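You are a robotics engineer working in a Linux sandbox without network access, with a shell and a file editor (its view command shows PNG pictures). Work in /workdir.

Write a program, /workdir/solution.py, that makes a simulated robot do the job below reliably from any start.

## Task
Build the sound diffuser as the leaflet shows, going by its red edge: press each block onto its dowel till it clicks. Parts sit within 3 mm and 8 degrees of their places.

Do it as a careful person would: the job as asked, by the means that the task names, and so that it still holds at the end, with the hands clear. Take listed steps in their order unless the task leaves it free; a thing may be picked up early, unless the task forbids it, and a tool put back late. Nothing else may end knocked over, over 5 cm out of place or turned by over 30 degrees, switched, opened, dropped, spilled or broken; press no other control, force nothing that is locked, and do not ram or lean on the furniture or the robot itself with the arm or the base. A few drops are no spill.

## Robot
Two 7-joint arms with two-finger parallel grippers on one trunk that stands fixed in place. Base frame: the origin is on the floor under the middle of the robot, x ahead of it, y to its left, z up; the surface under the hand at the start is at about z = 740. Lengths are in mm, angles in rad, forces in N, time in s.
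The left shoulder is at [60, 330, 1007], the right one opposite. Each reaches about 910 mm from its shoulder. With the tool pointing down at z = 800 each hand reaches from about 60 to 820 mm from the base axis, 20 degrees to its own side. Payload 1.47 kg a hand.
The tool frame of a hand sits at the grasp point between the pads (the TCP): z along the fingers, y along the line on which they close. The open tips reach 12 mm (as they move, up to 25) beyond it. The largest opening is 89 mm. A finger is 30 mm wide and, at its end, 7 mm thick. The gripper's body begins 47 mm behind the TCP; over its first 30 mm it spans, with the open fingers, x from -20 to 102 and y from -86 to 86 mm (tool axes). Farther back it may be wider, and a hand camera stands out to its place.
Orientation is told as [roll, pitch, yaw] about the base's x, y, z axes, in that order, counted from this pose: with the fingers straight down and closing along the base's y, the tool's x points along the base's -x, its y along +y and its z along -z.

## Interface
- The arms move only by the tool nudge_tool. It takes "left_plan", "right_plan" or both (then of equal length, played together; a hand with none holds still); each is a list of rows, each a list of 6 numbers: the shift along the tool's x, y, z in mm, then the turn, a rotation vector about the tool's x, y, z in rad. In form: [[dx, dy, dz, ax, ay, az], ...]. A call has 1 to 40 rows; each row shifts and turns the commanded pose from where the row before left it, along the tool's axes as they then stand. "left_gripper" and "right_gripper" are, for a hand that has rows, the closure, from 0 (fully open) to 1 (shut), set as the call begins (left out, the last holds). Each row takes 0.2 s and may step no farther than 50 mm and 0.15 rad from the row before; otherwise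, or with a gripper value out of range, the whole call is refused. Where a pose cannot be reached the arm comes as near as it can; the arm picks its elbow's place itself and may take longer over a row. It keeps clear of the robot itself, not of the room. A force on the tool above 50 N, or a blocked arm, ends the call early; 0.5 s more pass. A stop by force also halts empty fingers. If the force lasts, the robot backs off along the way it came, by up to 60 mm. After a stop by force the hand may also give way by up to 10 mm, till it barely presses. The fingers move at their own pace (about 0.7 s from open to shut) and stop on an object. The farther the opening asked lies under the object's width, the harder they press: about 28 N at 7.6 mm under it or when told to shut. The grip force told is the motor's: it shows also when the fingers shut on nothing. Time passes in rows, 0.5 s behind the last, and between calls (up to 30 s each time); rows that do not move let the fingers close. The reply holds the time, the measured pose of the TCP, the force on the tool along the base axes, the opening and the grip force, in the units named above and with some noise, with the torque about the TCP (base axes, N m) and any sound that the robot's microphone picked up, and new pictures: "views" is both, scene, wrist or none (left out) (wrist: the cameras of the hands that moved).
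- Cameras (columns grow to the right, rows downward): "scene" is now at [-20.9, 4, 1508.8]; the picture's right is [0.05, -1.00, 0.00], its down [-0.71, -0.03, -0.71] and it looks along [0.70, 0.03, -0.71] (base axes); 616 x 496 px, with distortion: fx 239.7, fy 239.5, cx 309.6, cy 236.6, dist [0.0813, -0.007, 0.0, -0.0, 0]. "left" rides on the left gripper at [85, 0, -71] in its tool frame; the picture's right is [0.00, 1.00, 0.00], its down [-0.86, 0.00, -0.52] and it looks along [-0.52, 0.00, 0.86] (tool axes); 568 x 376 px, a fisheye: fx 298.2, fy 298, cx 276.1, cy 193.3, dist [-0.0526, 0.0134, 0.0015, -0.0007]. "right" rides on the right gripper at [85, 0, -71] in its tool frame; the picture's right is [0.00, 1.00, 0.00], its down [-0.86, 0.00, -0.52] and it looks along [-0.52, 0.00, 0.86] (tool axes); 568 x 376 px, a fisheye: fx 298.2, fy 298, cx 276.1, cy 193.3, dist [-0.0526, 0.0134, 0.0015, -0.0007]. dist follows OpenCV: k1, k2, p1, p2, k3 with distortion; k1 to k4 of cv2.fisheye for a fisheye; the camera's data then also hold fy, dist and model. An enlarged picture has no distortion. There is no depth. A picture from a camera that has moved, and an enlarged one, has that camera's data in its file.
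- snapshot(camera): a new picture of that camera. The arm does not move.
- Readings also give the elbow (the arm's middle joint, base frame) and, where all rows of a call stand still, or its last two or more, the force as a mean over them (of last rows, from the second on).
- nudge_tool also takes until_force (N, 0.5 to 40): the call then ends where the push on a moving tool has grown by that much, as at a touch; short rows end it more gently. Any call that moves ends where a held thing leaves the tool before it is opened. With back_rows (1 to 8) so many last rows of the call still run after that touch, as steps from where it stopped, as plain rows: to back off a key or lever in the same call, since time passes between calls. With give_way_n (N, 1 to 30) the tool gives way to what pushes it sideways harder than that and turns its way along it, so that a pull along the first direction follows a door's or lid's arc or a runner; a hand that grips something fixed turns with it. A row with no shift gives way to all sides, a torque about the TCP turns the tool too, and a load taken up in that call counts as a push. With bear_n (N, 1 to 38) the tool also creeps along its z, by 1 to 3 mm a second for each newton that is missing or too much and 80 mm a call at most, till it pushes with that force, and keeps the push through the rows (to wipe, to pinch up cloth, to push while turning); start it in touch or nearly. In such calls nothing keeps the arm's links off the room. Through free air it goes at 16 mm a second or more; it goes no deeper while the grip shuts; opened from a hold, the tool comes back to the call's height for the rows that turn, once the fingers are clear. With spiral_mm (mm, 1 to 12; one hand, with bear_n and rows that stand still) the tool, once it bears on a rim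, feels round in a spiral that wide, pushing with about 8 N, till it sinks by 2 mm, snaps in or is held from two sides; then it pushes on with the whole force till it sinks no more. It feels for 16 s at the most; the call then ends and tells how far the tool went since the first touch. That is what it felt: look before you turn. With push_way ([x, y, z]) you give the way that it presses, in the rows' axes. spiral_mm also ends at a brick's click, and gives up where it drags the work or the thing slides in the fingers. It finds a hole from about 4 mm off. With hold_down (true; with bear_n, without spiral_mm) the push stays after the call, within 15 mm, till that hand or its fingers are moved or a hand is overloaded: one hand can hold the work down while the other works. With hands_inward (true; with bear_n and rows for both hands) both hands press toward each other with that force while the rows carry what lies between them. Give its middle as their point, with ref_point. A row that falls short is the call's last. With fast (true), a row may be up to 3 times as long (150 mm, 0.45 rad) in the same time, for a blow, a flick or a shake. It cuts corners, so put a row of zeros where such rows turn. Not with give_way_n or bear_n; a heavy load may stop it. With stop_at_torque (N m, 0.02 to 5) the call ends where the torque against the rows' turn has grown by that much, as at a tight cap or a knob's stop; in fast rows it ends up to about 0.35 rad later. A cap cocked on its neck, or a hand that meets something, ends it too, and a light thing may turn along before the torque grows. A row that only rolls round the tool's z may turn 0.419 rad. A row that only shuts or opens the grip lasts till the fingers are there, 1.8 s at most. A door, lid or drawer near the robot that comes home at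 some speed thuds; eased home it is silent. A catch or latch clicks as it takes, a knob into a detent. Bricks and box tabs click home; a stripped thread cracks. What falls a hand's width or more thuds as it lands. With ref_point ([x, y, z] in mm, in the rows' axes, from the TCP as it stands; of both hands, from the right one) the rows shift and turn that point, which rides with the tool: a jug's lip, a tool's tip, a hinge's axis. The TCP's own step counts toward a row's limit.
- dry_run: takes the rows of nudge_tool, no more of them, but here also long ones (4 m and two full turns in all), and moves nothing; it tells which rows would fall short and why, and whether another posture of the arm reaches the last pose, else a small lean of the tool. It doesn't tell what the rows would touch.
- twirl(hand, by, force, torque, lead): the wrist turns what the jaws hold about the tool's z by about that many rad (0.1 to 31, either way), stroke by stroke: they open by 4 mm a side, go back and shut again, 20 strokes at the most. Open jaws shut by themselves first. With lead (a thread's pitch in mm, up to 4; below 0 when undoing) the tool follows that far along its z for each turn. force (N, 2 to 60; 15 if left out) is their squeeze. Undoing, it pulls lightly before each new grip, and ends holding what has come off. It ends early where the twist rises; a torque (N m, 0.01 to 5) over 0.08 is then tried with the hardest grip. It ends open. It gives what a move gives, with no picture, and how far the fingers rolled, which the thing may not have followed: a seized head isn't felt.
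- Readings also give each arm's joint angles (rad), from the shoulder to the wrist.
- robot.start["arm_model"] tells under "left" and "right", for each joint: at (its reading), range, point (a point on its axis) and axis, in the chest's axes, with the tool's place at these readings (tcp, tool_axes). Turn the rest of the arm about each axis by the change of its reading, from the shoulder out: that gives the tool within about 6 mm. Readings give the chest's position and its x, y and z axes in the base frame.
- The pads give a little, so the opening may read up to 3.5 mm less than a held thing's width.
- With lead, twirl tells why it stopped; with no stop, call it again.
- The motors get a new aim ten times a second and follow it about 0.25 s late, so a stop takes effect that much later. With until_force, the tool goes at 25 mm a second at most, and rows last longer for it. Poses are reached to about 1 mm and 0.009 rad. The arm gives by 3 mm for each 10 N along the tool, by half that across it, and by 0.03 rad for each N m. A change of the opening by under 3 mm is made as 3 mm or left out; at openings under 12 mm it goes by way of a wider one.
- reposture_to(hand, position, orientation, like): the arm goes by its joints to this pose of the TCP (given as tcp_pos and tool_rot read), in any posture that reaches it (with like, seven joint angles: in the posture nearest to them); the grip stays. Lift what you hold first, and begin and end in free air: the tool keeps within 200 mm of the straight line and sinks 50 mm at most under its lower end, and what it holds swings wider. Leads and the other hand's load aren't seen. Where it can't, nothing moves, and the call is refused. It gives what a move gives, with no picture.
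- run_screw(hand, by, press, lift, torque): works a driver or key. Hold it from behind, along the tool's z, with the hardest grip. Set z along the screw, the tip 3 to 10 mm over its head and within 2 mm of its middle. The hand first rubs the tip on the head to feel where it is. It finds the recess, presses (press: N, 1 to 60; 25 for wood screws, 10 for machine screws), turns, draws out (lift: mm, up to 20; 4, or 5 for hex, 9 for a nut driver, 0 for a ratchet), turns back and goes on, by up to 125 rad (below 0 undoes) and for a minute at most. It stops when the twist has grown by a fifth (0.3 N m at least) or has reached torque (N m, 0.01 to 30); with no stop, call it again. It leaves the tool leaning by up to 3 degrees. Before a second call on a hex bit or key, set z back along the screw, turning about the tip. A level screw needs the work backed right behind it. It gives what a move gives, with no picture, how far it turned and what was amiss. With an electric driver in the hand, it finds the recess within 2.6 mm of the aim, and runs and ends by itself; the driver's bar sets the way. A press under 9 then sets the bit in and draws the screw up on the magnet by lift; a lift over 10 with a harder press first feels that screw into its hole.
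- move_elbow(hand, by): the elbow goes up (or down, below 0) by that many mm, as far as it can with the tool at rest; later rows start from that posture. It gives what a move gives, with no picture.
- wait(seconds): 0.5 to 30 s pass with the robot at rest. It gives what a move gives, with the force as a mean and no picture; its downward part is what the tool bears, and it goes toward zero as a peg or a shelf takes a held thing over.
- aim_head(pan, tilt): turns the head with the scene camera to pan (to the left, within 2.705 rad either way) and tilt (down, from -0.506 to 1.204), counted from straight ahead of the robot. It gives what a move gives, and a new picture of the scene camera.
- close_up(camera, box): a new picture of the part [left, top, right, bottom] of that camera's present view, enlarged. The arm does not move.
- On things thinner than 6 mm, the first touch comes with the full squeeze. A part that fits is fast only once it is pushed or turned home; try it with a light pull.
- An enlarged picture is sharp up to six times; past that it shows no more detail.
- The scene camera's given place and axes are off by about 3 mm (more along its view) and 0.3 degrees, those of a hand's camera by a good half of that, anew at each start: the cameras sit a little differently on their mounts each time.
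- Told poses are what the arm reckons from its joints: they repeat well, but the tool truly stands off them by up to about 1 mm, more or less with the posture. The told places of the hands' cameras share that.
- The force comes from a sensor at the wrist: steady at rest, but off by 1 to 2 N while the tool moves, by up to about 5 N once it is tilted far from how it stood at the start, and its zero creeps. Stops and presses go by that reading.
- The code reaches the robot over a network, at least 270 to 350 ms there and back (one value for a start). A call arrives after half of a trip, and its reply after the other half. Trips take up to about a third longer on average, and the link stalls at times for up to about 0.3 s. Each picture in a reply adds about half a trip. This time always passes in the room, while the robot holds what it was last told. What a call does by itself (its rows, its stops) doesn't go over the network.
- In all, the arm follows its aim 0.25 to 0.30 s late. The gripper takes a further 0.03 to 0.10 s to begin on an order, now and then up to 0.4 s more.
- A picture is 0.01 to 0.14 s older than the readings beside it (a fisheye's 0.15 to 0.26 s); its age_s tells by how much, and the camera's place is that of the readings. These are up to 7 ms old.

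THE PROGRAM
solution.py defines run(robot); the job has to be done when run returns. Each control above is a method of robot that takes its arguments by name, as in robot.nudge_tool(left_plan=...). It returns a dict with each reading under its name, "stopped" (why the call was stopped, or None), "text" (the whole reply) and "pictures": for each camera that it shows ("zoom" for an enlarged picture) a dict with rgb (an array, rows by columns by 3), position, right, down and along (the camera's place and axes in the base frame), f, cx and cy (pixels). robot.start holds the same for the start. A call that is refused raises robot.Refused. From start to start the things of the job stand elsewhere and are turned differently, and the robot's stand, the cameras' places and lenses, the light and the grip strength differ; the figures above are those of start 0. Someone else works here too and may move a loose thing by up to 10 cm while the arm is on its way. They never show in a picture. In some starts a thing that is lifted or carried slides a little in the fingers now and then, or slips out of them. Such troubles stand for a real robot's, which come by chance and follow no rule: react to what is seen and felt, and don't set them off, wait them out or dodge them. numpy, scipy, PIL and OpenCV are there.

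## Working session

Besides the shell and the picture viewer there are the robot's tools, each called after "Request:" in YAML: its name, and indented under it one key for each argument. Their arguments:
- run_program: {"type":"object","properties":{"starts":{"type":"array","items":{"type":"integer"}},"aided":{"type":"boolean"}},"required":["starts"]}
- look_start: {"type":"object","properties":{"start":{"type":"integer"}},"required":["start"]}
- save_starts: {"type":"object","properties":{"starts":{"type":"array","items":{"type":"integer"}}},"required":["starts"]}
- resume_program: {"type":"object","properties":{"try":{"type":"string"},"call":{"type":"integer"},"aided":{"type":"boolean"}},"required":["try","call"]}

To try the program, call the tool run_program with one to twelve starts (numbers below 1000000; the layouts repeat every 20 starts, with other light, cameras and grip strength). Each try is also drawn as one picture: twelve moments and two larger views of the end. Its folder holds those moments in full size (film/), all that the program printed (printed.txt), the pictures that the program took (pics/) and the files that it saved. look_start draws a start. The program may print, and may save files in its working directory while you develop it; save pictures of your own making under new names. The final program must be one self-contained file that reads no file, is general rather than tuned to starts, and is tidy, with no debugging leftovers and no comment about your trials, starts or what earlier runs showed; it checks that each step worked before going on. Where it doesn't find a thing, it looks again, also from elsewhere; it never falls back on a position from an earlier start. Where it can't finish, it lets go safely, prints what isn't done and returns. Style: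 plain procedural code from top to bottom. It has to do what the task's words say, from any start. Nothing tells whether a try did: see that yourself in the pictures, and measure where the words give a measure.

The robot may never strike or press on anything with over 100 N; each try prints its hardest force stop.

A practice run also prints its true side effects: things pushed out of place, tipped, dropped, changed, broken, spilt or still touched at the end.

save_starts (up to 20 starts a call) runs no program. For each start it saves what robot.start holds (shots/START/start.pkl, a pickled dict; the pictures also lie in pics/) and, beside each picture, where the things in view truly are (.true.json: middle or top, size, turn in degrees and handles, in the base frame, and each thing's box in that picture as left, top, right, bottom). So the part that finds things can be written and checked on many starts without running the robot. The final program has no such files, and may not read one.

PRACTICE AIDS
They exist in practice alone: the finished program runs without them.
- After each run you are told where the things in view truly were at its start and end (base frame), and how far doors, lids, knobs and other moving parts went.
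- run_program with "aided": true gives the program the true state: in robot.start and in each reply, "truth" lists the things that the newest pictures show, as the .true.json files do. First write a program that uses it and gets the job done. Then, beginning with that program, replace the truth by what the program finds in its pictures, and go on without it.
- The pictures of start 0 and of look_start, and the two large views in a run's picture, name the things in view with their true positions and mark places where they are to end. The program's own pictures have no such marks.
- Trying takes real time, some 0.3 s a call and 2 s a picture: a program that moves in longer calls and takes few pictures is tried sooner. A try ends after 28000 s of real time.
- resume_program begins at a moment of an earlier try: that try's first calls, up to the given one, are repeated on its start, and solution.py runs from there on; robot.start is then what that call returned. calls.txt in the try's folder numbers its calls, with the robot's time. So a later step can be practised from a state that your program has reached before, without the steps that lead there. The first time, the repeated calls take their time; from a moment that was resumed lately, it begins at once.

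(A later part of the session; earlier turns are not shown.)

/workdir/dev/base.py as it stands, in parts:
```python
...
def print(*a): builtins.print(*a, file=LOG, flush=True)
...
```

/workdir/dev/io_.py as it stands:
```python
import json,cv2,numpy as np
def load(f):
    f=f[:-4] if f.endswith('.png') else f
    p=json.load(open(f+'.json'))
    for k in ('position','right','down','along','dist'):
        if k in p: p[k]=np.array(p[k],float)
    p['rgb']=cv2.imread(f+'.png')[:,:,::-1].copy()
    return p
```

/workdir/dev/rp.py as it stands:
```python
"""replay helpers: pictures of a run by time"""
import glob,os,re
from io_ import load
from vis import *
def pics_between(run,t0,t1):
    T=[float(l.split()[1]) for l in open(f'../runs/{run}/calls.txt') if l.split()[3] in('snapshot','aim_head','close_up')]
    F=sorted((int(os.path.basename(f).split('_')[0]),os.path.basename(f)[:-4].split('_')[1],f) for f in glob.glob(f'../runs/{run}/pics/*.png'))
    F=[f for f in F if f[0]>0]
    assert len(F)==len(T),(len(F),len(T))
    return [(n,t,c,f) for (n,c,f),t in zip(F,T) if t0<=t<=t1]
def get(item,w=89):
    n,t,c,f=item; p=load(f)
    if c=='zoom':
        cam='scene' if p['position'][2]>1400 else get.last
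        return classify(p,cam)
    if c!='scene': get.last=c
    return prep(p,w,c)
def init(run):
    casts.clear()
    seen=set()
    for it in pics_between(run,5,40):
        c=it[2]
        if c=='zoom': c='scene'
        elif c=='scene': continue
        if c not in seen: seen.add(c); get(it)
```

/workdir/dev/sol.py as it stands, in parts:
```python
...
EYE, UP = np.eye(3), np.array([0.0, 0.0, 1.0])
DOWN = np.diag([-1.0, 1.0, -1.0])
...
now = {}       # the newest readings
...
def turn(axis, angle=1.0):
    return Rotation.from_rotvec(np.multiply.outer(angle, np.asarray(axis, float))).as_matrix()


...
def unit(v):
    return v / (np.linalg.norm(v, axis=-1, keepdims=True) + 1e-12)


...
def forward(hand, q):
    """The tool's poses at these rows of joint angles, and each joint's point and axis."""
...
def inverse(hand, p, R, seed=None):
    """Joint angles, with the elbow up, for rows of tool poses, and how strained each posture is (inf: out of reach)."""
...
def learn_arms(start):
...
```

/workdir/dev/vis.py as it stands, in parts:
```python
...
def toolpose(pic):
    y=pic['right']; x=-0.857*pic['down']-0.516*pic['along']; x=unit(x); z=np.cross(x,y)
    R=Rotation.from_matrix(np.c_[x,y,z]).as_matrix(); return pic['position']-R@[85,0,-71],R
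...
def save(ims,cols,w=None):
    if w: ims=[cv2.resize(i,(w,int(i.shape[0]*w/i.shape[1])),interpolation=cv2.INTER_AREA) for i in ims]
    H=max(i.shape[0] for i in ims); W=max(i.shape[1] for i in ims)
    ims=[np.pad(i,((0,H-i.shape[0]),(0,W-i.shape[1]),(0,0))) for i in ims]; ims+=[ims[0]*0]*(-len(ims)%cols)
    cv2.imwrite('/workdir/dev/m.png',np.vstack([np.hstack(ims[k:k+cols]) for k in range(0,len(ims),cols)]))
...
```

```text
Looking again: a short block is not to be found
Looking again: a short block is not to be found
Looking again: a short block is not to be found
Looking again: a short block is not to be found
Looking again: a block did not come down on the table
Looking again: a block did not come down on the table
Looking again: a block did not come down on the table
Looking again: the right arm can't go there: it found no way there; nothing moved
Looking again: a block slipped out of the fingers
Looking again: a block did not come down on the table
Looking again: the right arm can't go there: it found no way there; nothing moved
Looking again: a block did not come down on the table
Looking again: the left hand was stopped: None
Looking again: a block did not come down on the table
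Looking again: a tall block is not where it was
Looking again: a block did not come down on the table
Looking again: a short block is not where it was
Looking again: a short block is not to be found
Looking again: a short block is not to be found
Looking again: a short block is not to be found
Looking again: a short block is not to be found
Looking again: a block did not come down on the table
Looking again: a block did not come down on the table
Looking again: a block did not come down on the table
Looking again: a block did not come down on the table
Looking again: a block did not come down on the table
Not done: blocks still off their dowels: 1 short, 4 low

start 8: the program ran to its end; ended at 1428 s after 792 calls; force stops 0; side effects: none; picture: runs/014_start8/film.png
truly, at the start (base frame, mm): diffuser backing panel middle [608.0, -141.0, 765.0], turned -89.0 degrees; tall diffuser block middle [800.0, -55.0, 771.0], turned 31.0 degrees; tall diffuser block middle [731.0, -193.0, 771.0], turned -99.0 degrees; tall diffuser block middle [734.0, 52.0, 771.0], turned -117.0 degrees; tall diffuser block middle [756.0, -369.0, 804.0], turned -89.0 degrees; high diffuser block middle [671.0, 21.0, 792.0], turned -89.0 degrees; high diffuser block middle [687.0, -301.0, 771.0], turned 148.0 degrees; high diffuser block middle [651.0, 78.0, 771.0], turned 160.0 degrees; high diffuser block middle [681.0, -371.0, 792.0], turned -89.0 degrees; low diffuser block middle [652.0, -458.0, 771.0], turned 162.0 degrees; low diffuser block middle [681.0, 151.0, 771.0], turned 97.0 degrees; low diffuser block middle [566.0, 5.0, 771.0], turned 76.0 degrees; low diffuser block middle [604.0, -301.0, 779.0], turned -89.0 degrees; short diffuser block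 middle [581.0, 67.0, 767.0], turned 105.0 degrees; short diffuser block middle [606.0, -373.0, 767.0], turned -89.0 degrees; short diffuser block middle [598.0, 188.0, 767.0], turned 93.0 degrees
truly, at the end (base frame, mm): diffuser backing panel middle [607.0, -143.0, 765.0], turned -89.0 degrees; tall diffuser block middle [656.0, -220.0, 823.0], turned 1.0 degrees; tall diffuser block middle [577.0, -183.0, 823.0], turned 1.0 degrees; tall diffuser block middle [615.0, -143.0, 823.0], turned -179.0 degrees; tall diffuser block middle [653.0, -103.0, 823.0], turned -89.0 degrees; high diffuser block middle [655.0, -181.0, 810.0], turned -88.0 degrees; high diffuser block middle [617.0, -221.0, 810.0], turned 91.0 degrees; high diffuser block middle [574.0, -66.0, 810.0], turned 2.0 degrees; high diffuser block middle [652.0, -64.0, 810.0], turned -88.0 degrees; low diffuser block middle [578.0, -222.0, 798.0], turned 1.0 degrees; low diffuser block middle [575.0, -105.0, 798.0], turned -89.0 degrees; low diffuser block middle [654.0, -142.0, 798.0], turned 92.0 degrees; low diffuser block middle [613.0, -65.0, 798.0], turned -89.0 degrees; short diffuser block middle [576.0, -144.0, 785.0], turned 92.0 degrees; short diffuser block middle [614.0, -104.0, 785.0], turned 91.0 degrees
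Looking again: the right arm can't go there: it found no way there; nothing moved
Looking again: the right hand was stopped: stopped in row 3 (right hand): the held thing left the tool; the commanded pose is now the measured one
Looking again: a block slipped out of the fingers
Looking again: a block slipped out of the fingers
Looking again: a block did not come down on the table
Looking again: the right hand was stopped: stopped in row 3 (right hand): the held thing left the tool; the commanded pose is now the measured one
All 15 blocks have clicked onto their dowels.

start 10: the program ran to its end; ended at 1858 s after 1011 calls; force stops 0; side effects: none; picture: runs/014_start10/film.png
truly, at the start (base frame, mm): diffuser backing panel middle [595.0, -36.0, 765.0], turned -89.0 degrees; tall diffuser block middle [801.0, 45.0, 771.0], turned -2.0 degrees; tall diffuser block middle [722.0, -140.0, 771.0], turned -108.0 degrees; tall diffuser block middle [756.0, 228.0, 771.0], turned -20.0 degrees; tall diffuser block middle [770.0, -242.0, 771.0], turned -84.0 degrees; high diffuser block middle [661.0, 125.0, 792.0], turned -89.0 degrees; high diffuser block middle [664.0, -185.0, 771.0], turned 93.0 degrees; high diffuser block middle [660.0, 197.0, 792.0], turned -89.0 degrees; high diffuser block middle [648.0, -280.0, 771.0], turned 57.0 degrees; low diffuser block middle [696.0, -372.0, 771.0], turned 145.0 degrees; low diffuser block middle [699.0, 276.0, 771.0], turned -178.0 degrees; low diffuser block middle [560.0, 127.0, 771.0], turned 36.0 degrees; low diffuser block middle [560.0, -190.0, 771.0], turned 64.0 degrees; short diffuser block middle [585.0, 196.0, 767.0], turned -89.0 degrees; short diffuser block middle [571.0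, -270.0, 767.0], turned 83.0 degrees; short diffuser block middle [597.0, 278.0, 767.0], turned -126.0 degrees
truly, at the end (base frame, mm): diffuser backing panel middle [597.0, -36.0, 765.0], turned -89.0 degrees; tall diffuser block middle [567.0, -75.0, 823.0], turned -179.0 degrees; tall diffuser block middle [646.0, -113.0, 823.0], turned 91.0 degrees; tall diffuser block middle [606.0, -35.0, 823.0], turned 91.0 degrees; tall diffuser block middle [644.0, 4.0, 823.0], turned -89.0 degrees; high diffuser block middle [645.0, -74.0, 810.0], turned -89.0 degrees; high diffuser block middle [566.0, 42.0, 810.0], turned 90.0 degrees; high diffuser block middle [644.0, 43.0, 810.0], turned -89.0 degrees; high diffuser block middle [607.0, -113.0, 810.0], turned 90.0 degrees; low diffuser block middle [645.0, -35.0, 798.0], turned 91.0 degrees; low diffuser block middle [566.0, 3.0, 798.0], turned 1.0 degrees; low diffuser block middle [568.0, -114.0, 798.0], turned 1.0 degrees; low diffuser block middle [605.0, 43.0, 798.0], turned 1.0 degrees; short diffuser block middle [567.0, -36.0, 785.0], turned -179.0 degrees; short diffuser block middle [605.0, 4.0, 785.0], turned -89.0 degrees
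Looking again: a block slipped out of the fingers
Looking again: a block slipped out of the fingers
Looking again: a block slipped out of the fingers
Looking again: a block slipped out of the fingers
Looking again: the left hand was stopped: None
Looking again: a block slipped out of the fingers
All 15 blocks have clicked onto their dowels.

start 11: the program ran to its end; ended at 4307 s after 2264 calls; force stops 0; side effects: none; picture: runs/014_start11/film.png
truly, at the start (base frame, mm): diffuser backing panel middle [614.0, -30.0, 765.0], turned -91.0 degrees; tall diffuser block middle [804.0, 63.0, 771.0], turned 9.0 degrees; tall diffuser block middle [752.0, -194.0, 804.0], turned -91.0 degrees; tall diffuser block middle [791.0, 227.0, 771.0], turned -103.0 degrees; tall diffuser block middle [788.0, -253.0, 771.0], turned -5.0 degrees; high diffuser block middle [685.0, 128.0, 792.0], turned -91.0 degrees; high diffuser block middle [689.0, -181.0, 771.0], turned 136.0 degrees; high diffuser block middle [720.0, 194.0, 771.0], turned 57.0 degrees; high diffuser block middle [676.0, -264.0, 792.0], turned -91.0 degrees; low diffuser block middle [730.0, -362.0, 771.0], turned -45.0 degrees; low diffuser block middle [734.0, 268.0, 771.0], turned 94.0 degrees; low diffuser block middle [591.0, 128.0, 771.0], turned 34.0 degrees; low diffuser block middle [602.0, -190.0, 779.0], turned -91.0 degrees; short diffuser block middle [612.0, 202.0, 767.0], turned -91.0 degrees; short diffuser block middle [609.0, -314.0, 767.0], turned 85.0 degrees; short diffuser block middle [673.0, 320.0, 767.0], turned 91.0 degrees
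truly, at the end (base frame, mm): diffuser backing panel middle [616.0, -29.0, 765.0], turned -91.0 degrees; tall diffuser block middle [661.0, -109.0, 823.0], turned 179.0 degrees; tall diffuser block middle [664.0, 8.0, 823.0], turned -91.0 degrees; tall diffuser block middle [584.0, -68.0, 823.0], turned 0.0 degrees; tall diffuser block middle [624.0, -30.0, 823.0], turned -2.0 degrees; high diffuser block middle [662.0, -70.0, 810.0], turned 179.0 degrees; high diffuser block middle [622.0, -108.0, 810.0], turned -92.0 degrees; high diffuser block middle [665.0, 47.0, 810.0], turned -92.0 degrees; high diffuser block middle [844.0, 45.0, 767.0], turned -105.0 degrees; low diffuser block middle [626.0, 48.0, 798.0], turned 179.0 degrees; low diffuser block middle [583.0, -107.0, 798.0], turned 180.0 degrees; low diffuser block middle [586.0, 10.0, 798.0], turned -92.0 degrees; low diffuser block middle [663.0, -31.0, 798.0], turned -91.0 degrees; short diffuser block middle [625.0, 9.0, 785.0], turned 88.0 degrees; short diffuser block middle [419.0, 113.0, 759.0], turned -179.0 degrees
Looking again: a block slipped out of the fingers
Looking again: a short block is not where it was
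Looking again: a short block is not where it was
Looking again: a short block is not where it was
Looking again: no hand gets at a short block
Looking again: no hand gets at a short block
Looking again: a block slipped out of the fingers
Looking again: the right arm can't go there: it found no way there; nothing moved
Looking again: the right arm can't go there: it found no way there; nothing moved
Looking again: a block slipped out of the fingers
Looking again: the right arm can't go there: it found no way there; nothing moved
Looking again: a block slipped out of the fingers
Looking again: no hand gets at a high block
Looking again: no hand gets at a high block
Looking again: no hand gets at a high block
Looking again: no hand gets at a high block
Looking again: no hand gets at a high block
Looking again: a short block is not where it was
Looking again: a short block is not where it was
Looking again: a short block is not where it was
Looking again: a short block is not where it was
Looking again: a short block is not where it was
Looking again: no hand gets at a high block
Looking again: no hand gets at a high block
Looking again: no hand gets at a high block
Looking again: no hand gets at a high block
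Looking again: no hand gets at a high block
Looking again: a block slipped out of the fingers
Not done: blocks still off their dowels: 1 short, 1 high

start 13: the program ran to its end; ended at 2513 s after 1364 calls; force stops 0; side effects: none; picture: runs/014_start13/film.png
truly, at the start (base frame, mm): diffuser backing panel middle [609.0, -44.0, 765.0], turned -89.0 degrees; tall diffuser block middle [802.0, 122.0, 771.0], turned -1.0 degrees; tall diffuser block middle [789.0, -90.0, 771.0], turned 80.0 degrees; tall diffuser block middle [803.0, 192.0, 771.0], turned 18.0 degrees; tall diffuser block middle [756.0, -273.0, 804.0], turned -89.0 degrees; high diffuser block middle [673.0, 117.0, 792.0], turned -89.0 degrees; high diffuser block middle [727.0, -116.0, 771.0], turned 52.0 degrees; high diffuser block middle [725.0, 217.0, 771.0], turned -180.0 degrees; high diffuser block middle [681.0, -275.0, 792.0], turned -89.0 degrees; low diffuser block middle [683.0, -347.0, 779.0], turned -89.0 degrees; low diffuser block middle [728.0, 290.0, 771.0], turned 19.0 degrees; low diffuser block middle [610.0, 130.0, 771.0], turned 120.0 degrees; low diffuser block middle [563.0, -216.0, 771.0], turned -54.0 degrees; short diffuser block middle [596.0, 188.0, 767.0], turned -89.0 degrees; short diffuser block middle [606.0, -276.0, 767.0], turned -89.0 degrees; short diffuser block middle [557.0, 309.0, 767.0], turned 74.0 degrees
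truly, at the end (base frame, mm): diffuser backing panel middle [610.0, -44.0, 765.0], turned -89.0 degrees; tall diffuser block middle [659.0, -121.0, 823.0], turned 1.0 degrees; tall diffuser block middle [789.0, -90.0, 771.0], turned 91.0 degrees; tall diffuser block middle [619.0, -44.0, 823.0], turned 1.0 degrees; tall diffuser block middle [657.0, -4.0, 823.0], turned -89.0 degrees; high diffuser block middle [656.0, 35.0, 810.0], turned -89.0 degrees; high diffuser block middle [728.0, -116.0, 771.0], turned 58.0 degrees; high diffuser block middle [620.0, -122.0, 810.0], turned 1.0 degrees; high diffuser block middle [659.0, -82.0, 810.0], turned -89.0 degrees; low diffuser block middle [658.0, -43.0, 798.0], turned 1.0 degrees; low diffuser block middle [581.0, -123.0, 798.0], turned -88.0 degrees; low diffuser block middle [579.0, -6.0, 798.0], turned 1.0 degrees; low diffuser block middle [617.0, 34.0, 798.0], turned 91.0 degrees; short diffuser block middle [618.0, -5.0, 785.0], turned 1.0 degrees; short diffuser block middle [620.0, -83.0, 785.0], turned -89.0 degrees; short diffuser block middle [568.0, -58.0, 794.0], turned -145.0 degrees
Looking again: the fingers did not close on a block
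Looking again: a block slipped out of the fingers
Looking again: a short block is not where it was
Looking again: a short block is not where it was
Looking again: a short block is not where it was
Looking again: a short block is not where it was
Looking again: a short block is not where it was
Looking again: a block did not come down on the table
Looking again: no hand gets at a high block
Looking again: no hand gets at a high block
Looking again: no hand gets at a high block
Looking again: no hand gets at a high block
Looking again: no hand gets at a high block
Looking again: no hand gets at a tall block
Looking again: no hand gets at a tall block
Looking again: no hand gets at a tall block
Looking again: no hand gets at a tall block
Looking again: no hand gets at a tall block
Looking again: a short block is not where it was
Looking again: a short block is not where it was
Looking again: a short block is not where it was
Looking again: a short block is not where it was
Looking again: a short block is not where it was
Looking again: no hand gets at a high block
Looking again: no hand gets at a high block
Looking again: no hand gets at a high block
Looking again: no hand gets at a high block
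Looking again: no hand gets at a high block
Looking again: no hand gets at a tall block
Looking again: no hand gets at a tall block
Looking again: no hand gets at a tall block
Looking again: no hand gets at a tall block
Looking again: no hand gets at a tall block
Not done: blocks still off their dowels: 1 short, 1 high, 1 tall

start 14: the program ran to its end; ended at 3515 s after 1935 calls; force stops 0; side effects: none; picture: runs/014_start14/film.png
truly, at the start (base frame, mm): diffuser backing panel middle [586.0, -35.0, 765.0], turned -173.0 degrees; tall diffuser block middle [806.0, 62.0, 771.0], turned 18.0 degrees; tall diffuser block middle [785.0, -173.0, 771.0], turned -1.0 degrees; tall diffuser block middle [787.0, 219.0, 771.0], turned -75.0 degrees; tall diffuser block middle [753.0, -279.0, 804.0], turned -91.0 degrees; high diffuser block middle [731.0, 128.0, 771.0], turned 5.0 degrees; high diffuser block middle [702.0, -172.0, 771.0], turned 68.0 degrees; high diffuser block middle [688.0, 186.0, 792.0], turned -91.0 degrees; high diffuser block middle [678.0, -278.0, 792.0], turned -91.0 degrees; low diffuser block middle [652.0, -414.0, 771.0], turned -78.0 degrees; low diffuser block middle [691.0, 309.0, 771.0], turned 18.0 degrees; low diffuser block middle [582.0, 131.0, 771.0], turned 164.0 degrees; low diffuser block middle [604.0, -204.0, 779.0], turned -91.0 degrees; short diffuser block middle [634.0, 200.0, 767.0], turned -106.0 degrees; short diffuser block middle [572.0, -292.0, 767.0], turned -33.0 degrees; short diffuser block middle [595.0, 301.0, 767.0], turned -34.0 degrees
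truly, at the end (base frame, mm): diffuser backing panel middle [587.0, -36.0, 765.0], turned -173.0 degrees; tall diffuser block middle [516.0, -93.0, 823.0], turned -173.0 degrees; tall diffuser block middle [588.0, -45.0, 823.0], turned 7.0 degrees; tall diffuser block middle [545.0, -11.0, 823.0], turned -83.0 degrees; tall diffuser block middle [632.0, -78.0, 823.0], turned -83.0 degrees; high diffuser block middle [511.0, -54.0, 810.0], turned -173.0 degrees; high diffuser block middle [554.0, -88.0, 810.0], turned 97.0 degrees; high diffuser block middle [661.0, 4.0, 810.0], turned -83.0 degrees; high diffuser block middle [670.0, -74.0, 810.0], turned -83.0 degrees; low diffuser block middle [506.0, -15.0, 798.0], turned -173.0 degrees; low diffuser block middle [593.0, -83.0, 798.0], turned 97.0 degrees; low diffuser block middle [622.0, -1.0, 798.0], turned 7.0 degrees; low diffuser block middle [666.0, -35.0, 798.0], turned -83.0 degrees; short diffuser block middle [627.0, -40.0, 785.0], turned -83.0 degrees
Looking again: a short block is not where it was
Looking again: a block slipped out of the fingers
Looking again: a block slipped out of the fingers
Looking again: the left hand was stopped: stopped in row 3 (left hand): the held thing left the tool; the commanded pose is now the measured one
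Looking again: the left hand was stopped: stopped in row 3 (left hand): the held thing left the tool; the commanded pose is now the measured one
Looking again: the block is not seen in the fingers
Looking again: the block is not seen in the fingers
Looking again: the block is not seen in the fingers
Looking again: a block slipped out of the fingers
Looking again: a block slipped out of the fingers
Looking again: there is no place for the block as it sits in the fingers
Looking again: there is no place for the block as it sits in the fingers
Looking again: there is no place for the block as it sits in the fingers
All 15 blocks have clicked onto their dowels.

start 15: the program ran to its end; ended at 4521 s after 2319 calls; force stops 0; side effects: none; picture: runs/014_start15/film.png
truly, at the start (base frame, mm): diffuser backing panel middle [613.0, -67.0, 765.0], turned -92.0 degrees; tall diffuser block middle [759.0, 110.0, 804.0], turned -90.0 degrees; tall diffuser block middle [754.0, -153.0, 771.0], turned -148.0 degrees; tall diffuser block middle [797.0, 215.0, 771.0], turned -70.0 degrees; tall diffuser block middle [759.0, -282.0, 804.0], turned -90.0 degrees; high diffuser block middle [684.0, 110.0, 792.0], turned -90.0 degrees; high diffuser block middle [684.0, -210.0, 792.0], turned -90.0 degrees; high diffuser block middle [699.0, 186.0, 771.0], turned -144.0 degrees; high diffuser block middle [684.0, -282.0, 792.0], turned -90.0 degrees; low diffuser block middle [737.0, -371.0, 771.0], turned -31.0 degrees; low diffuser block middle [686.0, 294.0, 771.0], turned -136.0 degrees; low diffuser block middle [624.0, 116.0, 771.0], turned 178.0 degrees; low diffuser block middle [564.0, -226.0, 771.0], turned -96.0 degrees; short diffuser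 block middle [621.0, 174.0, 767.0], turned 111.0 degrees; short diffuser block middle [596.0, -291.0, 767.0], turned 50.0 degrees; short diffuser block middle [557.0, 272.0, 767.0], turned 10.0 degrees
truly, at the end (base frame, mm): diffuser backing panel middle [616.0, -68.0, 765.0], turned -92.0 degrees; tall diffuser block middle [625.0, -68.0, 823.0], turned -93.0 degrees; tall diffuser block middle [660.0, -148.0, 823.0], turned -92.0 degrees; tall diffuser block middle [584.0, -106.0, 823.0], turned 88.0 degrees; tall diffuser block middle [665.0, -31.0, 823.0], turned -92.0 degrees; high diffuser block middle [667.0, 8.0, 810.0], turned -92.0 degrees; high diffuser block middle [589.0, 11.0, 810.0], turned -92.0 degrees; high diffuser block middle [621.0, -146.0, 810.0], turned 88.0 degrees; high diffuser block middle [662.0, -109.0, 810.0], turned -92.0 degrees; low diffuser block middle [737.0, -371.0, 771.0], turned -36.0 degrees; low diffuser block middle [628.0, 10.0, 798.0], turned -92.0 degrees; low diffuser block middle [663.0, -70.0, 798.0], turned -3.0 degrees; low diffuser block middle [420.0, -1.0, 767.0], turned 30.0 degrees; short diffuser block middle [568.0, -51.0, 785.0], turned 49.0 degrees; short diffuser block middle [623.0, -107.0, 785.0], turned 87.0 degrees; short diffuser block middle [626.0, -29.0, 785.0], turned -2.0 degrees
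Looking again: the fingers did not close on a block
Looking again: a block slipped out of the fingers
Looking again: no hand gets at a short block
Looking again: no hand gets at a short block
Looking again: no hand gets at a short block
Looking again: a low block is not where it was
Looking again: a low block is not where it was
Looking again: a low block is not where it was
Looking again: a block did not go onto its dowel
Looking again: a block did not go onto its dowel
Looking again: a block did not go onto its dowel
Looking again: a block did not go onto its dowel
Looking again: a high block is not where it was
Looking again: a high block is not where it was
Looking again: a high block is not where it was
Looking again: a high block is not where it was
Looking again: a high block is not where it was
Looking again: no hand gets at a short block
Looking again: no hand gets at a short block
Looking again: no hand gets at a short block
Looking again: no hand gets at a short block
Looking again: no hand gets at a short block
Looking again: the right arm can't go there: it found no way there; nothing moved
Looking again: a block slipped out of the fingers
Looking again: the right arm can't go there: it found no way there; nothing moved
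Looking again: the block is not seen in the fingers
Not done: blocks still off their dowels: 1 short, 2 low

start 16: the program ran to its end; ended at 4549 s after 2448 calls; force stops 0; side effects: none; picture: runs/014_start16/film.png
truly, at the start (base frame, mm): diffuser backing panel middle [604.0, 81.0, 765.0], turned -93.0 degrees; tall diffuser block middle [800.0, 215.0, 771.0], turned -6.0 degrees; tall diffuser block middle [771.0, -34.0, 771.0], turned 96.0 degrees; tall diffuser block middle [769.0, 327.0, 771.0], turned 155.0 degrees; tall diffuser block middle [744.0, -114.0, 771.0], turned -76.0 degrees; high diffuser block middle [679.0, 238.0, 792.0], turned -93.0 degrees; high diffuser block middle [664.0, -82.0, 792.0], turned -93.0 degrees; high diffuser block middle [667.0, 307.0, 771.0], turned -1.0 degrees; high diffuser block middle [674.0, -157.0, 771.0], turned -154.0 degrees; low diffuser block middle [639.0, -271.0, 771.0], turned -46.0 degrees; low diffuser block middle [655.0, 383.0, 771.0], turned 140.0 degrees; low diffuser block middle [589.0, 230.0, 771.0], turned -164.0 degrees; low diffuser block middle [593.0, -67.0, 771.0], turned -145.0 degrees; short diffuser block middle [607.0, 313.0, 767.0], turned -93.0 degrees; short diffuser block middle [578.0, -211.0, 767.0], turned -120.0 degrees; short diffuser block middle [593.0, 376.0, 767.0], turned 86.0 degrees
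truly, at the end (base frame, mm): diffuser backing panel middle [605.0, 81.0, 765.0], turned -93.0 degrees; tall diffuser block middle [655.0, 118.0, 823.0], turned -3.0 degrees; tall diffuser block middle [614.0, 81.0, 823.0], turned -3.0 degrees; tall diffuser block middle [649.0, 1.0, 823.0], turned -93.0 degrees; tall diffuser block middle [573.0, 44.0, 823.0], turned -93.0 degrees; high diffuser block middle [651.0, 40.0, 810.0], turned -93.0 degrees; high diffuser block middle [610.0, 3.0, 810.0], turned -93.0 degrees; high diffuser block middle [657.0, 157.0, 810.0], turned -93.0 degrees; high diffuser block middle [336.0, 2.0, 759.0], turned -120.0 degrees; low diffuser block middle [571.0, 5.0, 798.0], turned 178.0 degrees; low diffuser block middle [403.0, -110.0, 767.0], turned 30.0 degrees; low diffuser block middle [618.0, 159.0, 798.0], turned -3.0 degrees; short diffuser block middle [616.0, 120.0, 785.0], turned -93.0 degrees; short diffuser block middle [650.0, 207.0, 771.0], turned -27.0 degrees
Looking again: a block slipped out of the fingers
Looking again: a low block is not where it was
Looking again: a low block is not where it was
Looking again: a low block is not where it was
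Looking again: a low block is not where it was
Looking again: a low block is not where it was
Looking again: a block slipped out of the fingers
Looking again: the block is not seen in the fingers
Looking again: a block did not come down on the table
Looking again: a low block is not where it was
Looking again: the left arm can't go there: it found no way there; nothing moved
Looking again: a block slipped out of the fingers
Looking again: a low block is not where it was
Looking again: a low block is not where it was
Looking again: a low block is not where it was
Looking again: a low block is not where it was
Looking again: a low block is not where it was
Looking again: a high block is not where it was
Looking again: a high block is not where it was
Looking again: a high block is not where it was
Looking again: a high block is not where it was
Looking again: a high block is not where it was
Looking again: the left hand was stopped: None
Looking again: a tall block is not where it was
Looking again: a low block is not where it was
Looking again: a low block is not where it was
Looking again: a low block is not where it was
Looking again: a low block is not where it was
Looking again: a low block is not where it was
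Looking again: the right arm can't go there: it found no way there; nothing moved
Looking again: a block did not come down on the table
Looking again: a block slipped out of the fingers
Looking again: the left hand was stopped: stopped in row 1 (left hand): the held thing left the tool; the commanded pose is now the measured one
Looking again: a block did not come down on the table
Looking again: a high block is not where it was
Looking again: a high block is not where it was
Looking again: a high block is not where it was
Looking again: a high block is not where it was
Looking again: a high block is not where it was
Not done: blocks still off their dowels: 1 short, 1 low, 1 high

start 17: the program ran to its end; ended at 1506 s after 845 calls; force stops 0; side effects: none; picture: runs/014_start17/film.png
truly, at the start (base frame, mm): diffuser backing panel middle [616.0, -50.0, 765.0], turned -90.0 degrees; tall diffuser block middle [802.0, 80.0, 771.0], turned 10.0 degrees; tall diffuser block middle [759.0, -174.0, 771.0], turned 150.0 degrees; tall diffuser block middle [759.0, 182.0, 804.0], turned -90.0 degrees; tall diffuser block middle [799.0, -294.0, 771.0], turned -33.0 degrees; high diffuser block middle [684.0, 110.0, 792.0], turned -90.0 degrees; high diffuser block middle [742.0, -111.0, 771.0], turned -25.0 degrees; high diffuser block middle [698.0, 191.0, 771.0], turned -134.0 degrees; high diffuser block middle [684.0, -282.0, 792.0], turned -90.0 degrees; low diffuser block middle [635.0, -349.0, 771.0], turned 128.0 degrees; low diffuser block middle [724.0, 319.0, 771.0], turned 96.0 degrees; low diffuser block middle [612.0, 120.0, 771.0], turned 114.0 degrees; low diffuser block middle [609.0, -210.0, 779.0], turned -90.0 degrees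; short diffuser block middle [609.0, 182.0, 767.0], turned -90.0 degrees; short diffuser block middle [609.0, -282.0, 767.0], turned -90.0 degrees; short diffuser block middle [586.0, 272.0, 767.0], turned 135.0 degrees
truly, at the end (base frame, mm): diffuser backing panel middle [617.0, -50.0, 765.0], turned -89.0 degrees; tall diffuser block middle [587.0, -89.0, 823.0], turned 91.0 degrees; tall diffuser block middle [664.0, -11.0, 823.0], turned 0.0 degrees; tall diffuser block middle [626.0, -50.0, 823.0], turned -89.0 degrees; tall diffuser block middle [665.0, -128.0, 823.0], turned -89.0 degrees; high diffuser block middle [665.0, -89.0, 810.0], turned -89.0 degrees; high diffuser block middle [626.0, -128.0, 810.0], turned 90.0 degrees; high diffuser block middle [586.0, 28.0, 810.0], turned 92.0 degrees; high diffuser block middle [664.0, 28.0, 810.0], turned -90.0 degrees; low diffuser block middle [587.0, -128.0, 798.0], turned 0.0 degrees; low diffuser block middle [625.0, 28.0, 798.0], turned -90.0 degrees; low diffuser block middle [586.0, -11.0, 798.0], turned 1.0 degrees; low diffuser block middle [665.0, -50.0, 798.0], turned -89.0 degrees; short diffuser block middle [626.0, -89.0, 785.0], turned -89.0 degrees; short diffuser block middle [587.0, -50.0, 785.0], turned -90.0 degrees; short diffuser block middle [625.0, -11.0, 785.0], turned -180.0 degrees
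Looking again: the fingers did not close on a block
Looking again: a block slipped out of the fingers
Looking again: a block slipped out of the fingers
Looking again: the right arm can't go there: it found no way there; nothing moved
Looking again: a block slipped out of the fingers
All 15 blocks have clicked onto their dowels.
```

```bash
cd /workdir/runs; grep -E "TROUBLE|DROP|survey|MOVE" 014_start4/log.txt | cut -c1-175 | awk '$1>380 && $1<1750' | sed 's/cpu [0-9.]*$//; s/tilt/t/; s/lean 0 //; s/room.*open [0-9]*//' | head -60
```

```text
400 MOVE 1 [677 304 771] [0.9 0.4 0. ]  lay left 0.27 t 0 end 0  None 
411 MOVE 1 [676 302 771] [0.9 0.4 0. ]  lay left 0.27 t 0 end 0  None 
434 MOVE 1 [416   0 759] [1. 0. 0.]  lay left 0.57 t 0 end 0  None 
438 MOVE 1 [418   4 759] [-1. -0.  0.] known stand left 2.6 t 50 end 40  None 
466 MOVE 1 [417   0 768] [0. 0. 1.]  dowel left 1.85 t 0 end 0  (0, 4) 
496 MOVE 2 [684 179 792] [-0. -0.  1.]  dowel left -0.087 t 0 end 0  (2, 0) 
530 MOVE 2 [ 687 -227  771] [0.9 0.4 0. ]  lay right 1.53 t 10 end 0  None 
535 MOVE 2 [ 683 -226  771] [-0.9 -0.4 -0. ] known stand right 3.1 t 50 end 40  None 
560 TROUBLE the right arm can't go there: it found no way there; nothing moved
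601 survey [617.4 -52.2 770. ] 0.58 cpu 2 15 2:734,-133,771 2:685,-230,771 2:681,126,770 3:793,-275,770 3:771,197,771 3:759,109,804 3:761,-210,804
601 MOVE 2 [ 685 -230  771] [0.9 0.4 0. ]  lay right 1.49 t 10 end 0  None 
611 MOVE 2 [ 684 -227  771] [-0.9 -0.4 -0. ] known stand right 3.1 t 50 end 40  None 
636 TROUBLE the right arm can't go there: it found no way there; nothing moved
677 survey [617.7 -52.4 770. ] 0.56 cpu 2 15 2:734,-133,771 2:685,-231,771 2:681,126,771 3:793,-274,770 3:771,196,771 3:759,109,804 3:761,-209,804
677 MOVE 2 [ 686 -232  771] [ 0.9  0.4 -0. ]  lay right 1.47 t 10 end 0  None 
686 TROUBLE a high block is not where it was
730 survey [ 502.4 -290.2  770. ] 0.49 cpu 7 15 2:736,-132,771 3:793,-275,770 2:681,126,770 2:689,-256,771 3:771,196,771 3:761,-210,804 3:758,108,804
730 MOVE 2 [ 690 -257  771] [0.7 0.7 0. ]  lay right 1.04 t 10 end 0  None 
744 MOVE 2 [681 126 771] [1.  0.2 0. ]  lay right 0.83 t 20 end 0  None 
755 MOVE 2 [681 126 771] [-1.  -0.2 -0. ] known stand right 2.2 t 20 end 70  None 
788 MOVE 2 [417   0 780] [0. 0. 1.]  dowel right 3.0 t 0 end 0  (0, 0) 
898 MOVE 2 [ 687 -257  771] [-0.7 -0.7 -0. ] known stand right 2.9 t 10 end 80  None 
926 MOVE 2 [416   0 780] [0. 0. 1.]  dowel right 3.1 t 0 end 0  (2, 3) 
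974 MOVE 2 [ 736 -133  771] [0. 1. 0.]  lay right 1.45 t 10 end 0  None 
984 MOVE 2 [ 734 -135  771] [-0. -1. -0.] known lay right 1.22 t 0 end 0  None 
1014 MOVE 2 [417   0 759] [1. 0. 0.] known stand right 2.1 t 20 end 70  None 
1041 MOVE 2 [417   0 780] [0. 0. 1.]  dowel right 3.8 t 0 end 0  (1, 4) 
1060 DROP
1064 TROUBLE a block slipped out of the fingers
1088 survey [ 499.7 -289.3  770. ] 0.49 cpu 2 15 3:794,-274,771 3:771,196,771 2:365,-457,758 3:759,109,804 3:762,-209,804
1132 survey [ 500.6 -289.3  770. ] 0.46 cpu 6 15 3:793,-275,771 3:771,196,771 2:366,-456,759 3:762,-209,804 3:758,108,804
1132 MOVE 2 [ 366 -457  759] [1.  0.3 0. ]  lay right 0.84 t 10 end 0  None 
1145 MOVE 2 [ 367 -457  759] [-1.  -0.3 -0. ] known stand right 2.8 t 30 end 60  None 
1160 TROUBLE the right arm can't go there: it found no way there; nothing moved
1194 survey [ 499.7 -289.   770. ] 0.48 cpu 2 15 3:793,-274,771 3:771,196,771 2:367,-457,758 3:759,109,804 3:762,-209,804
1239 survey [ 500.7 -288.5  770. ] 0.49 cpu 6 15 3:793,-274,770 3:771,196,771 2:368,-457,759 3:761,-210,804 3:760,110,806*
1239 MOVE 2 [ 368 -457  759] [1.  0.3 0. ]  lay right 0.84 t 10 end 0  None 
1251 MOVE 2 [ 369 -457  759] [-1.  -0.3 -0. ] known stand right 2.7 t 30 end 60  None 
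1257 TROUBLE a high block is not where it was
1307 survey [ 500.7 -288.2  770. ] 0.49 cpu 3 15 3:793,-275,770 3:771,196,771 3:761,-209,804 2:351,-445,758 3:758,108,804
1307 MOVE 2 [ 351 -445  759] [ 0.9  0.4 -0. ]  lay right 0.85 t 10 end 0  None 
1317 MOVE 2 [ 352 -445  759] [-0.9 -0.4  0. ] known stand right 2.9 t 20 end 70  None 
1350 MOVE 2 [417  -1 780] [0. 0. 1.]  dowel right 3.9 t 0 end 0  (1, 4) 
1370 DROP
1375 TROUBLE a block slipped out of the fingers
1421 survey [ 445.9 -255.1  770. ] 0.48 cpu 6 15 3:793,-275,770 3:771,196,771 3:762,-210,804 3:759,109,804 2:881,-487,784*
1421 TROUBLE no hand gets at a high block
1452 survey [ 445.5 -255.1  770. ] 0.63 cpu 6 14 3:793,-275,770 3:771,196,771 3:762,-209,804 3:758,108,804
1497 survey [ 446.5 -255.3  770. ] 0.52 cpu 6 15 3:771,196,771 3:793,-275,770 3:758,108,804 3:761,-210,804 2:882,-485,784*
1497 MOVE 3 [771 197 771] [-0.9  0.5  0. ]  lay left 1.37 t 10 end 0  None 
1513 MOVE 3 [ 762 -210  804] [-0. -0.  1.]  dowel right 4.0 t 10 end 10  (2, 1) 
1536 TROUBLE the panel is not where it was
1569 survey [ 445.6 -255.1  770. ] 0.61 cpu 4 15 3:794,-274,770 3:772,196,771 3:421,2,792 3:758,109,804 2:883,-481,788*
1612 survey [ 446.3 -255.3  770. ] 0.51 cpu 6 15 3:771,196,771 3:794,-275,770 3:421,1,792 3:758,109,804 2:877,-497,779*
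1612 MOVE 3 [422   2 793] [-0.  0.  1.]  dowel right 3.7 t 0 end 0  (2, 1) 
```

```bash
cd /workdir/runs; awk '$1>=535 && $1<=562 || $1>=630 && $1<=690' 014_start4/log.txt | cut -c1-220 | grep -v survey | head -50
```

```text
535    refresh [-3.   1.7 -0. ] 0.99 0.83 0.019
535    hole 2 side 0.031 0.097
535 MOVE 2 [ 683 -226  771] [-0.9 -0.4 -0. ] known stand right 3.1 tilt 50 lean 0 end 40 room 5.9 open 56 None cpu 1.1
535    travel left [ 330.  600. 1050.] stops 1 room 21.9
542    travel right [ 641.8 -241.5  902.3] stops 1 room 40.0
546    refresh [ 4.3 -0.4 -0. ] 1.0 0.88 0.001
557    grip [-0.87  0.38 -0.91] [-0.007] 0.99 38.0 23.5
557    travel right [426.6   6.4 883.4] stops 3 room 13.4
560    refused it found no way there; nothing moved
560    refused it found no way there; nothing moved
560    refused it found no way there; nothing moved
560 TROUBLE the right arm can't go there: it found no way there; nothing moved
633    grip [-0.76  0.61 -0.62] [0.006] 1.0 38.0 24.0
633    travel right [423.9   6.9 883.6] stops 3 room 13.3
636    refused it found no way there; nothing moved
636    refused it found no way there; nothing moved
636    refused it found no way there; nothing moved
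636 TROUBLE the right arm can't go there: it found no way there; nothing moved
638    travel right [423.9   6.9 883.6] stops 2 room 25.3
638    refused it found no way there; nothing moved
638    refused it found no way there; nothing moved
638    refused it found no way there; nothing moved
653    travel right [ 330. -600. 1050.] stops 1 room 16.9
657    travel left [626.   85.6 993.5] stops 1 room 40.0
660    travel left [618.4 237.6 993.1] stops 1 room 40.0
663    travel left [ 330.  600. 1050.] stops 1 room 40.0
667    travel right [ 626.  -190.4  993.5] stops 1 room 40.0
670    travel right [ 618.4 -342.4  993.1] stops 1 room 40.0
673    travel right [ 330. -600. 1050.] stops 1 room 40.0
677 MOVE 2 [ 686 -232  771] [ 0.9  0.4 -0. ]  lay right 1.47 tilt 10 lean 0 end 0 room 7.0 open 56 None cpu 1.1
677    travel left [ 604.6 -232.   846. ] stops 1 room 23.7
686    refresh [-3.4 -6.2 -0. ] 0.43 0.75 0.096
686 TROUBLE a high block is not where it was
```

```bash
cd /workdir/runs; awk '$1>=686 && $1<=702' 014_start4/log.txt | cut -c1-220 | grep -v survey | head; awk '$2>=676 && $2<=700' 014_start4/calls.txt | tr '\n' ';'; cd ../dev; cat > show.py <<'EOF'
"""show.py run t0 t1 [cols] [width] [cams]: pictures of a run between two times"""
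from rp import *
import sys
run,t0,t1=sys.argv[1],float(sys.argv[2]),float(sys.argv[3]); ims=[]
for n,t,c,f in pics_between(run,t0,t1):
    if c in (sys.argv[6] if len(sys.argv)>6 else 'left right scene'):
        im=cv2.imread(f); cv2.putText(im,'%d %s'%(t,c),(10,40),0,1.2,(0,255,0),2); ims.append(im)
save(ims,int(sys.argv[4]) if len(sys.argv)>4 else 3,int(sys.argv[5]) if len(sys.argv)>5 else 380)
EOF
rm -f m.png; python show.py 014_start4 660 700
```

```text
686    refresh [-3.4 -6.2 -0. ] 0.43 0.75 0.096
686 TROUBLE a high block is not where it was
692    travel left [628.5  85.3 933. ] stops 1 room 40.0
694    travel left [628.5 265.3 933. ] stops 1 room 40.0
696    travel left [364.1 125.6 934.5] stops 1 room 40.0
699    travel left [382.7 347.2 947.5] stops 1 room 40.0
701    travel left [723.5 175.3 933. ] stops 1 room 40.0
367 676.6 s aim_head;368 677.1 s close_up;369 677.6 s close_up;370 678.2 s close_up;371 686.4 s reposture_to;372 686.7 s snapshot;373 690.0 s nudge_tool;374 691.5 s nudge_tool;375 693.9 s reposture_to;376 694.3 s snapshot;377 696.2 s reposture_to;378 696.6 s snapshot;379 698.7 s reposture_to;380 699.0 s snapshot;
```

View /workdir/dev/m.png

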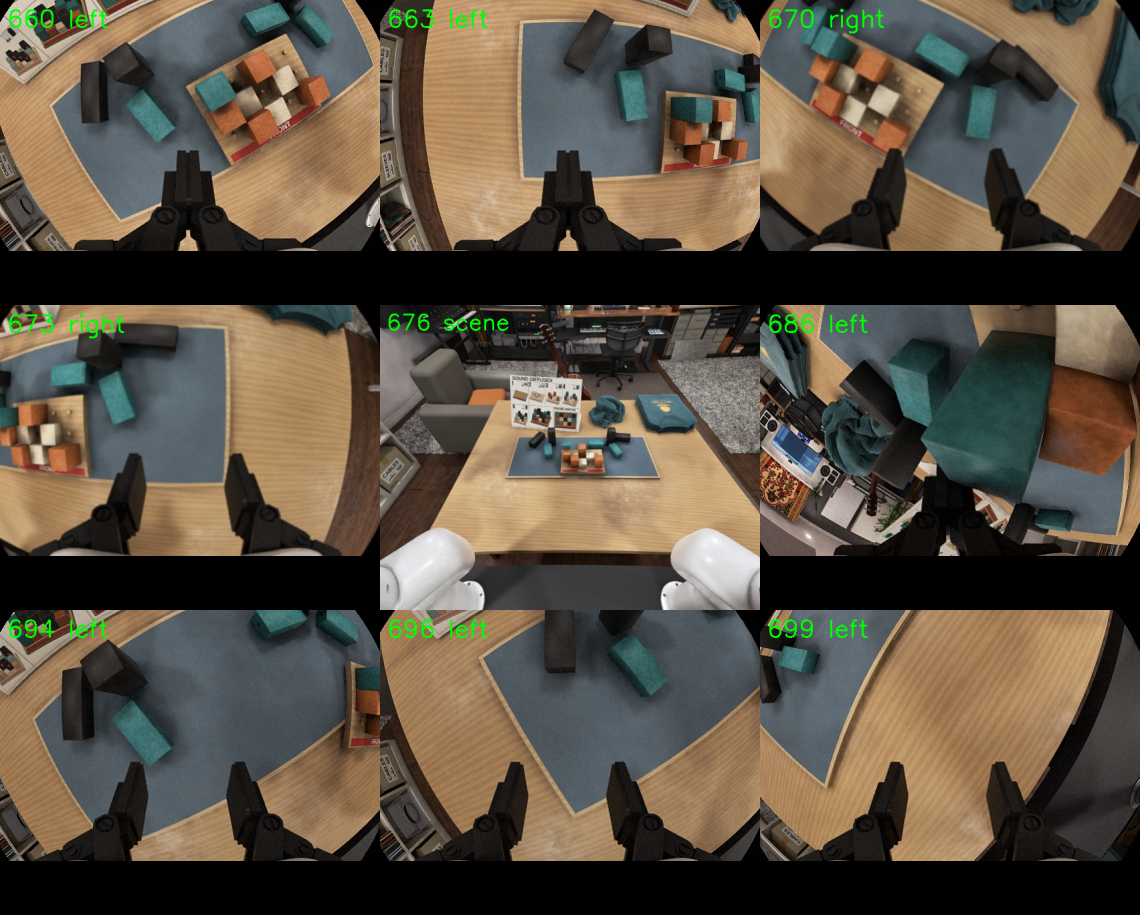

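```bash
cd /workdir/runs; grep -H "can't go" 014_*/log.txt | cut -c1-70; grep -c refused 014_*/log.txt | tr '\n' ' '; grep -c "posture differs" 014_*/log.txt | tr '\n' ' '; grep -h "posture differs" 014_*/log.txt | head -4 | cut -c1-200; python -c "
import pickle,numpy as np
s=pickle.load(open('/workdir/shots/0/start.pkl','rb')); print(np.array(s['arm_model']['right']['range']).round(2).tolist())"; grep -B7 -m1 "can't go" 014_start8/log.txt | cut -c1-180
```

```text
014_start11/log.txt:799 TROUBLE the right arm can't go there: it found
014_start11/log.txt:1113 TROUBLE the right arm can't go there: it foun
014_start11/log.txt:1338 TROUBLE the right arm can't go there: it foun
014_start15/log.txt:4126 TROUBLE the right arm can't go there: it foun
014_start15/log.txt:4334 TROUBLE the right arm can't go there: it foun
014_start16/log.txt:1374 TROUBLE the left arm can't go there: it found
014_start16/log.txt:3619 TROUBLE the right arm can't go there: it foun
014_start17/log.txt:967 TROUBLE the right arm can't go there: it found
014_start4/log.txt:560 TROUBLE the right arm can't go there: it found 
014_start4/log.txt:636 TROUBLE the right arm can't go there: it found 
014_start4/log.txt:1160 TROUBLE the right arm can't go there: it found
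014_start7/log.txt:1023 TROUBLE the right arm can't go there: it found
014_start7/log.txt:1515 TROUBLE the right arm can't go there: it found
014_start8/log.txt:400 TROUBLE the right arm can't go there: it found 
014_start10/log.txt:5 014_start11/log.txt:36 014_start13/log.txt:1 014_start14/log.txt:9 014_start15/log.txt:8 014_start16/log.txt:16 014_start17/log.txt:5 014_start3/log.txt:2 014_start4/log.txt:20 014_start5/log.txt:4 014_start7/log.txt:11 014_start8/log.txt:11 014_start10/log.txt:9 014_start11/log.txt:3 014_start13/log.txt:3 014_start14/log.txt:3 014_start15/log.txt:2 014_start16/log.txt:15 014_start17/log.txt:0 014_start3/log.txt:1 014_start4/log.txt:5 014_start5/log.txt:1 014_start7/log.txt:6 014_start8/log.txt:2 24    posture differs [ 0.3  0.1  0.   2.   0.1  0.7 -0.4] [ 0.1  0.1  0.2  2.   0.1  0.7 -0.4]
317    posture differs [ 0.3  0.1  0.   2.   0.1  0.7 -0.4] [ 0.1  0.1  0.2  2.   0.1  0.7 -0.3]
541    posture differs [ 0.3  0.1  0.   2.   0.1  0.7 -0.4] [ 0.1  0.   0.2  2.   0.1  0.7 -0.4]
1332    posture differs [ 0.3  0.1  0.   2.   0.1  0.7 -0.4] [ 0.1  0.1  0.2  2.   0.1  0.7 -0.3]
[[-3.05, 3.05], [-2.02, 2.06], [-3.05, 3.05], [-0.05, 3.16], [-3.05, 3.05], [-1.66, 3.11], [-3.05, 3.05]]
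387    refresh [-0.76 -1.81  0.  ] 1.0 0.82 0.01
394    grip [ 0.8   0.17 -0.12] [-0.002] 1.0 38.1 27.5
394    travel right [417.4   5.9 860.1] stops 3 room 34.4
394    refused it found no way there; nothing moved
400    refused it found no way there; nothing moved
400    refused it found no way there; nothing moved
400    refused it found no way there; nothing moved
400 TROUBLE the right arm can't go there: it found no way there; nothing moved
```

```bash
cd /workdir/dev; cat > t_sw.py <<'EOF'
from rp import *
import pickle
np.set_printoptions(precision=2,suppress=True)
st=pickle.load(open('/workdir/shots/4/start.pkl','rb')); now.update(st); learn_arms(st)
def dev(hand,a,b):
    P=forward(hand,np.linspace(a,b,30))[0]; u=unit(P[-1]-P[0]); d=P-P[0]
    return 'off line %.0f sink %.0f'%(np.linalg.norm(d-np.outer(d@u,u),axis=1).max(), min(P[0,2],P[-1,2])-P[:,2].min())
p,R=toolpose(load(pics_between('014_start4',686,687)[0][3]))
q=inverse('left',p[None],R[None])[0][0]
P,Q=np.array([330,600,1050.]),turn(UP,np.pi+.8)@DOWN; q0=inverse('left',P[None],Q[None])[0][0]
print(p,q0,q,dev('left',q0,q)); print(forward('left',np.linspace(q0,q,8))[0].round())
for run,t,hand in (('014_start4',557,'right'),('014_start8',394,'right'),('014_start17',962,'right'),('014_start11',794,'right')):
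    it=pics_between(run,t-8,t+1)[-1]; p,R=toolpose(load(it[3])); print(run,it[1],p,R[:,2],R[:,0],inverse(hand,p[None],R[None]))
EOF
python t_sw.py; cd ../runs; for s in 17 11; do grep -B7 -m1 "can't go" 014_start$s/log.txt | cut -c1-110; done; awk '$2>=393 && $2<=403' 014_start8/calls.txt | tr '\n' ';'
```

```text
[ 615.46 -226.3   859.5 ] [-0.79 -0.33  0.    2.14 -0.    1.34  0.01] [ 0.92  1.05  0.    0.93 -0.78  0.9  -0.94] off line 256 sink 0
[[ 330.  600. 1050.]
 [ 433.  582. 1048.]
 [ 541.  526. 1038.]
 [ 638.  426. 1019.]
 [ 707.  288.  990.]
 [ 732.  121.  954.]
 [ 703.  -57.  910.]
 [ 615. -226.  860.]]
014_start4 557.6 [ 647.42 -242.87  902.35] [ 0.71  0.28 -0.64] [0.6  0.23 0.77] (array([[-0.08,  0.34,  0.  ,  2.27, -0.91, -0.44,  0.55]]), array([0.69]))
014_start8 394.7 [ 622.74 -448.9   843.75] [ 0.73 -0.23 -0.65] [ 0.62 -0.2   0.76] (array([[-0.12,  0.43,  0.  ,  2.42,  0.26, -0.58, -0.1 ]]), array([0.59]))
014_start17 957.1 [403.6  116.78 871.64] [ 0.81 -0.47 -0.34] [ 0.3  -0.17  0.94] (array([[ 1.31,  0.7 ,  0.  ,  1.65, -1.14,  1.5 ,  2.39]]), array([0.5]))
014_start11 792.6 [368.41 109.35 832.15] [-0.34  0.   -0.94] [ 0.94 -0.01 -0.34] (array([[0.85, 0.55, 0.  , 1.68, 0.29, 1.17, 0.72]]), array([0.22]))
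957    grip [ 0.16 -0.26  0.94] [0.006] 0.88 37.9 27.8
962    set down [-0.03 -0.65 -1.1 ]
965 MOVE 2 [414 109 780] [0. 0. 1.]  dowel right 1.0 tilt 0 lean 0 end 0 room 9.0 open 56 (1, 4) cpu 0.4
965    travel right [414.  109.4 884.1] stops 2 room 20.1
965    refused it found no way there; nothing moved
965    refused it found no way there; nothing moved
967    refused it found no way there; nothing moved
967 TROUBLE the right arm can't go there: it found no way there; nothing moved
779    travel right [368.  110.  832.2] stops 1 room 22.9
785    refresh [ 1.07  0.05 -0.  ] 0.98 0.79 0.06
792    grip [-1.8 -1.1  2.2] [0.002] 0.91 38.2 27.9
792    travel right [341.2 122.2 848.3] stops 2 room 26.4
794    refused it found no way there; nothing moved
797    refused it found no way there; nothing moved
799    refused it found no way there; nothing moved
799 TROUBLE the right arm can't go there: it found no way there; nothing moved
218 394.3 s nudge_tool;219 394.7 s snapshot;220 397.8 s reposture_to;221 400.2 s reposture_to;222 402.4 s nudge_tool;
```

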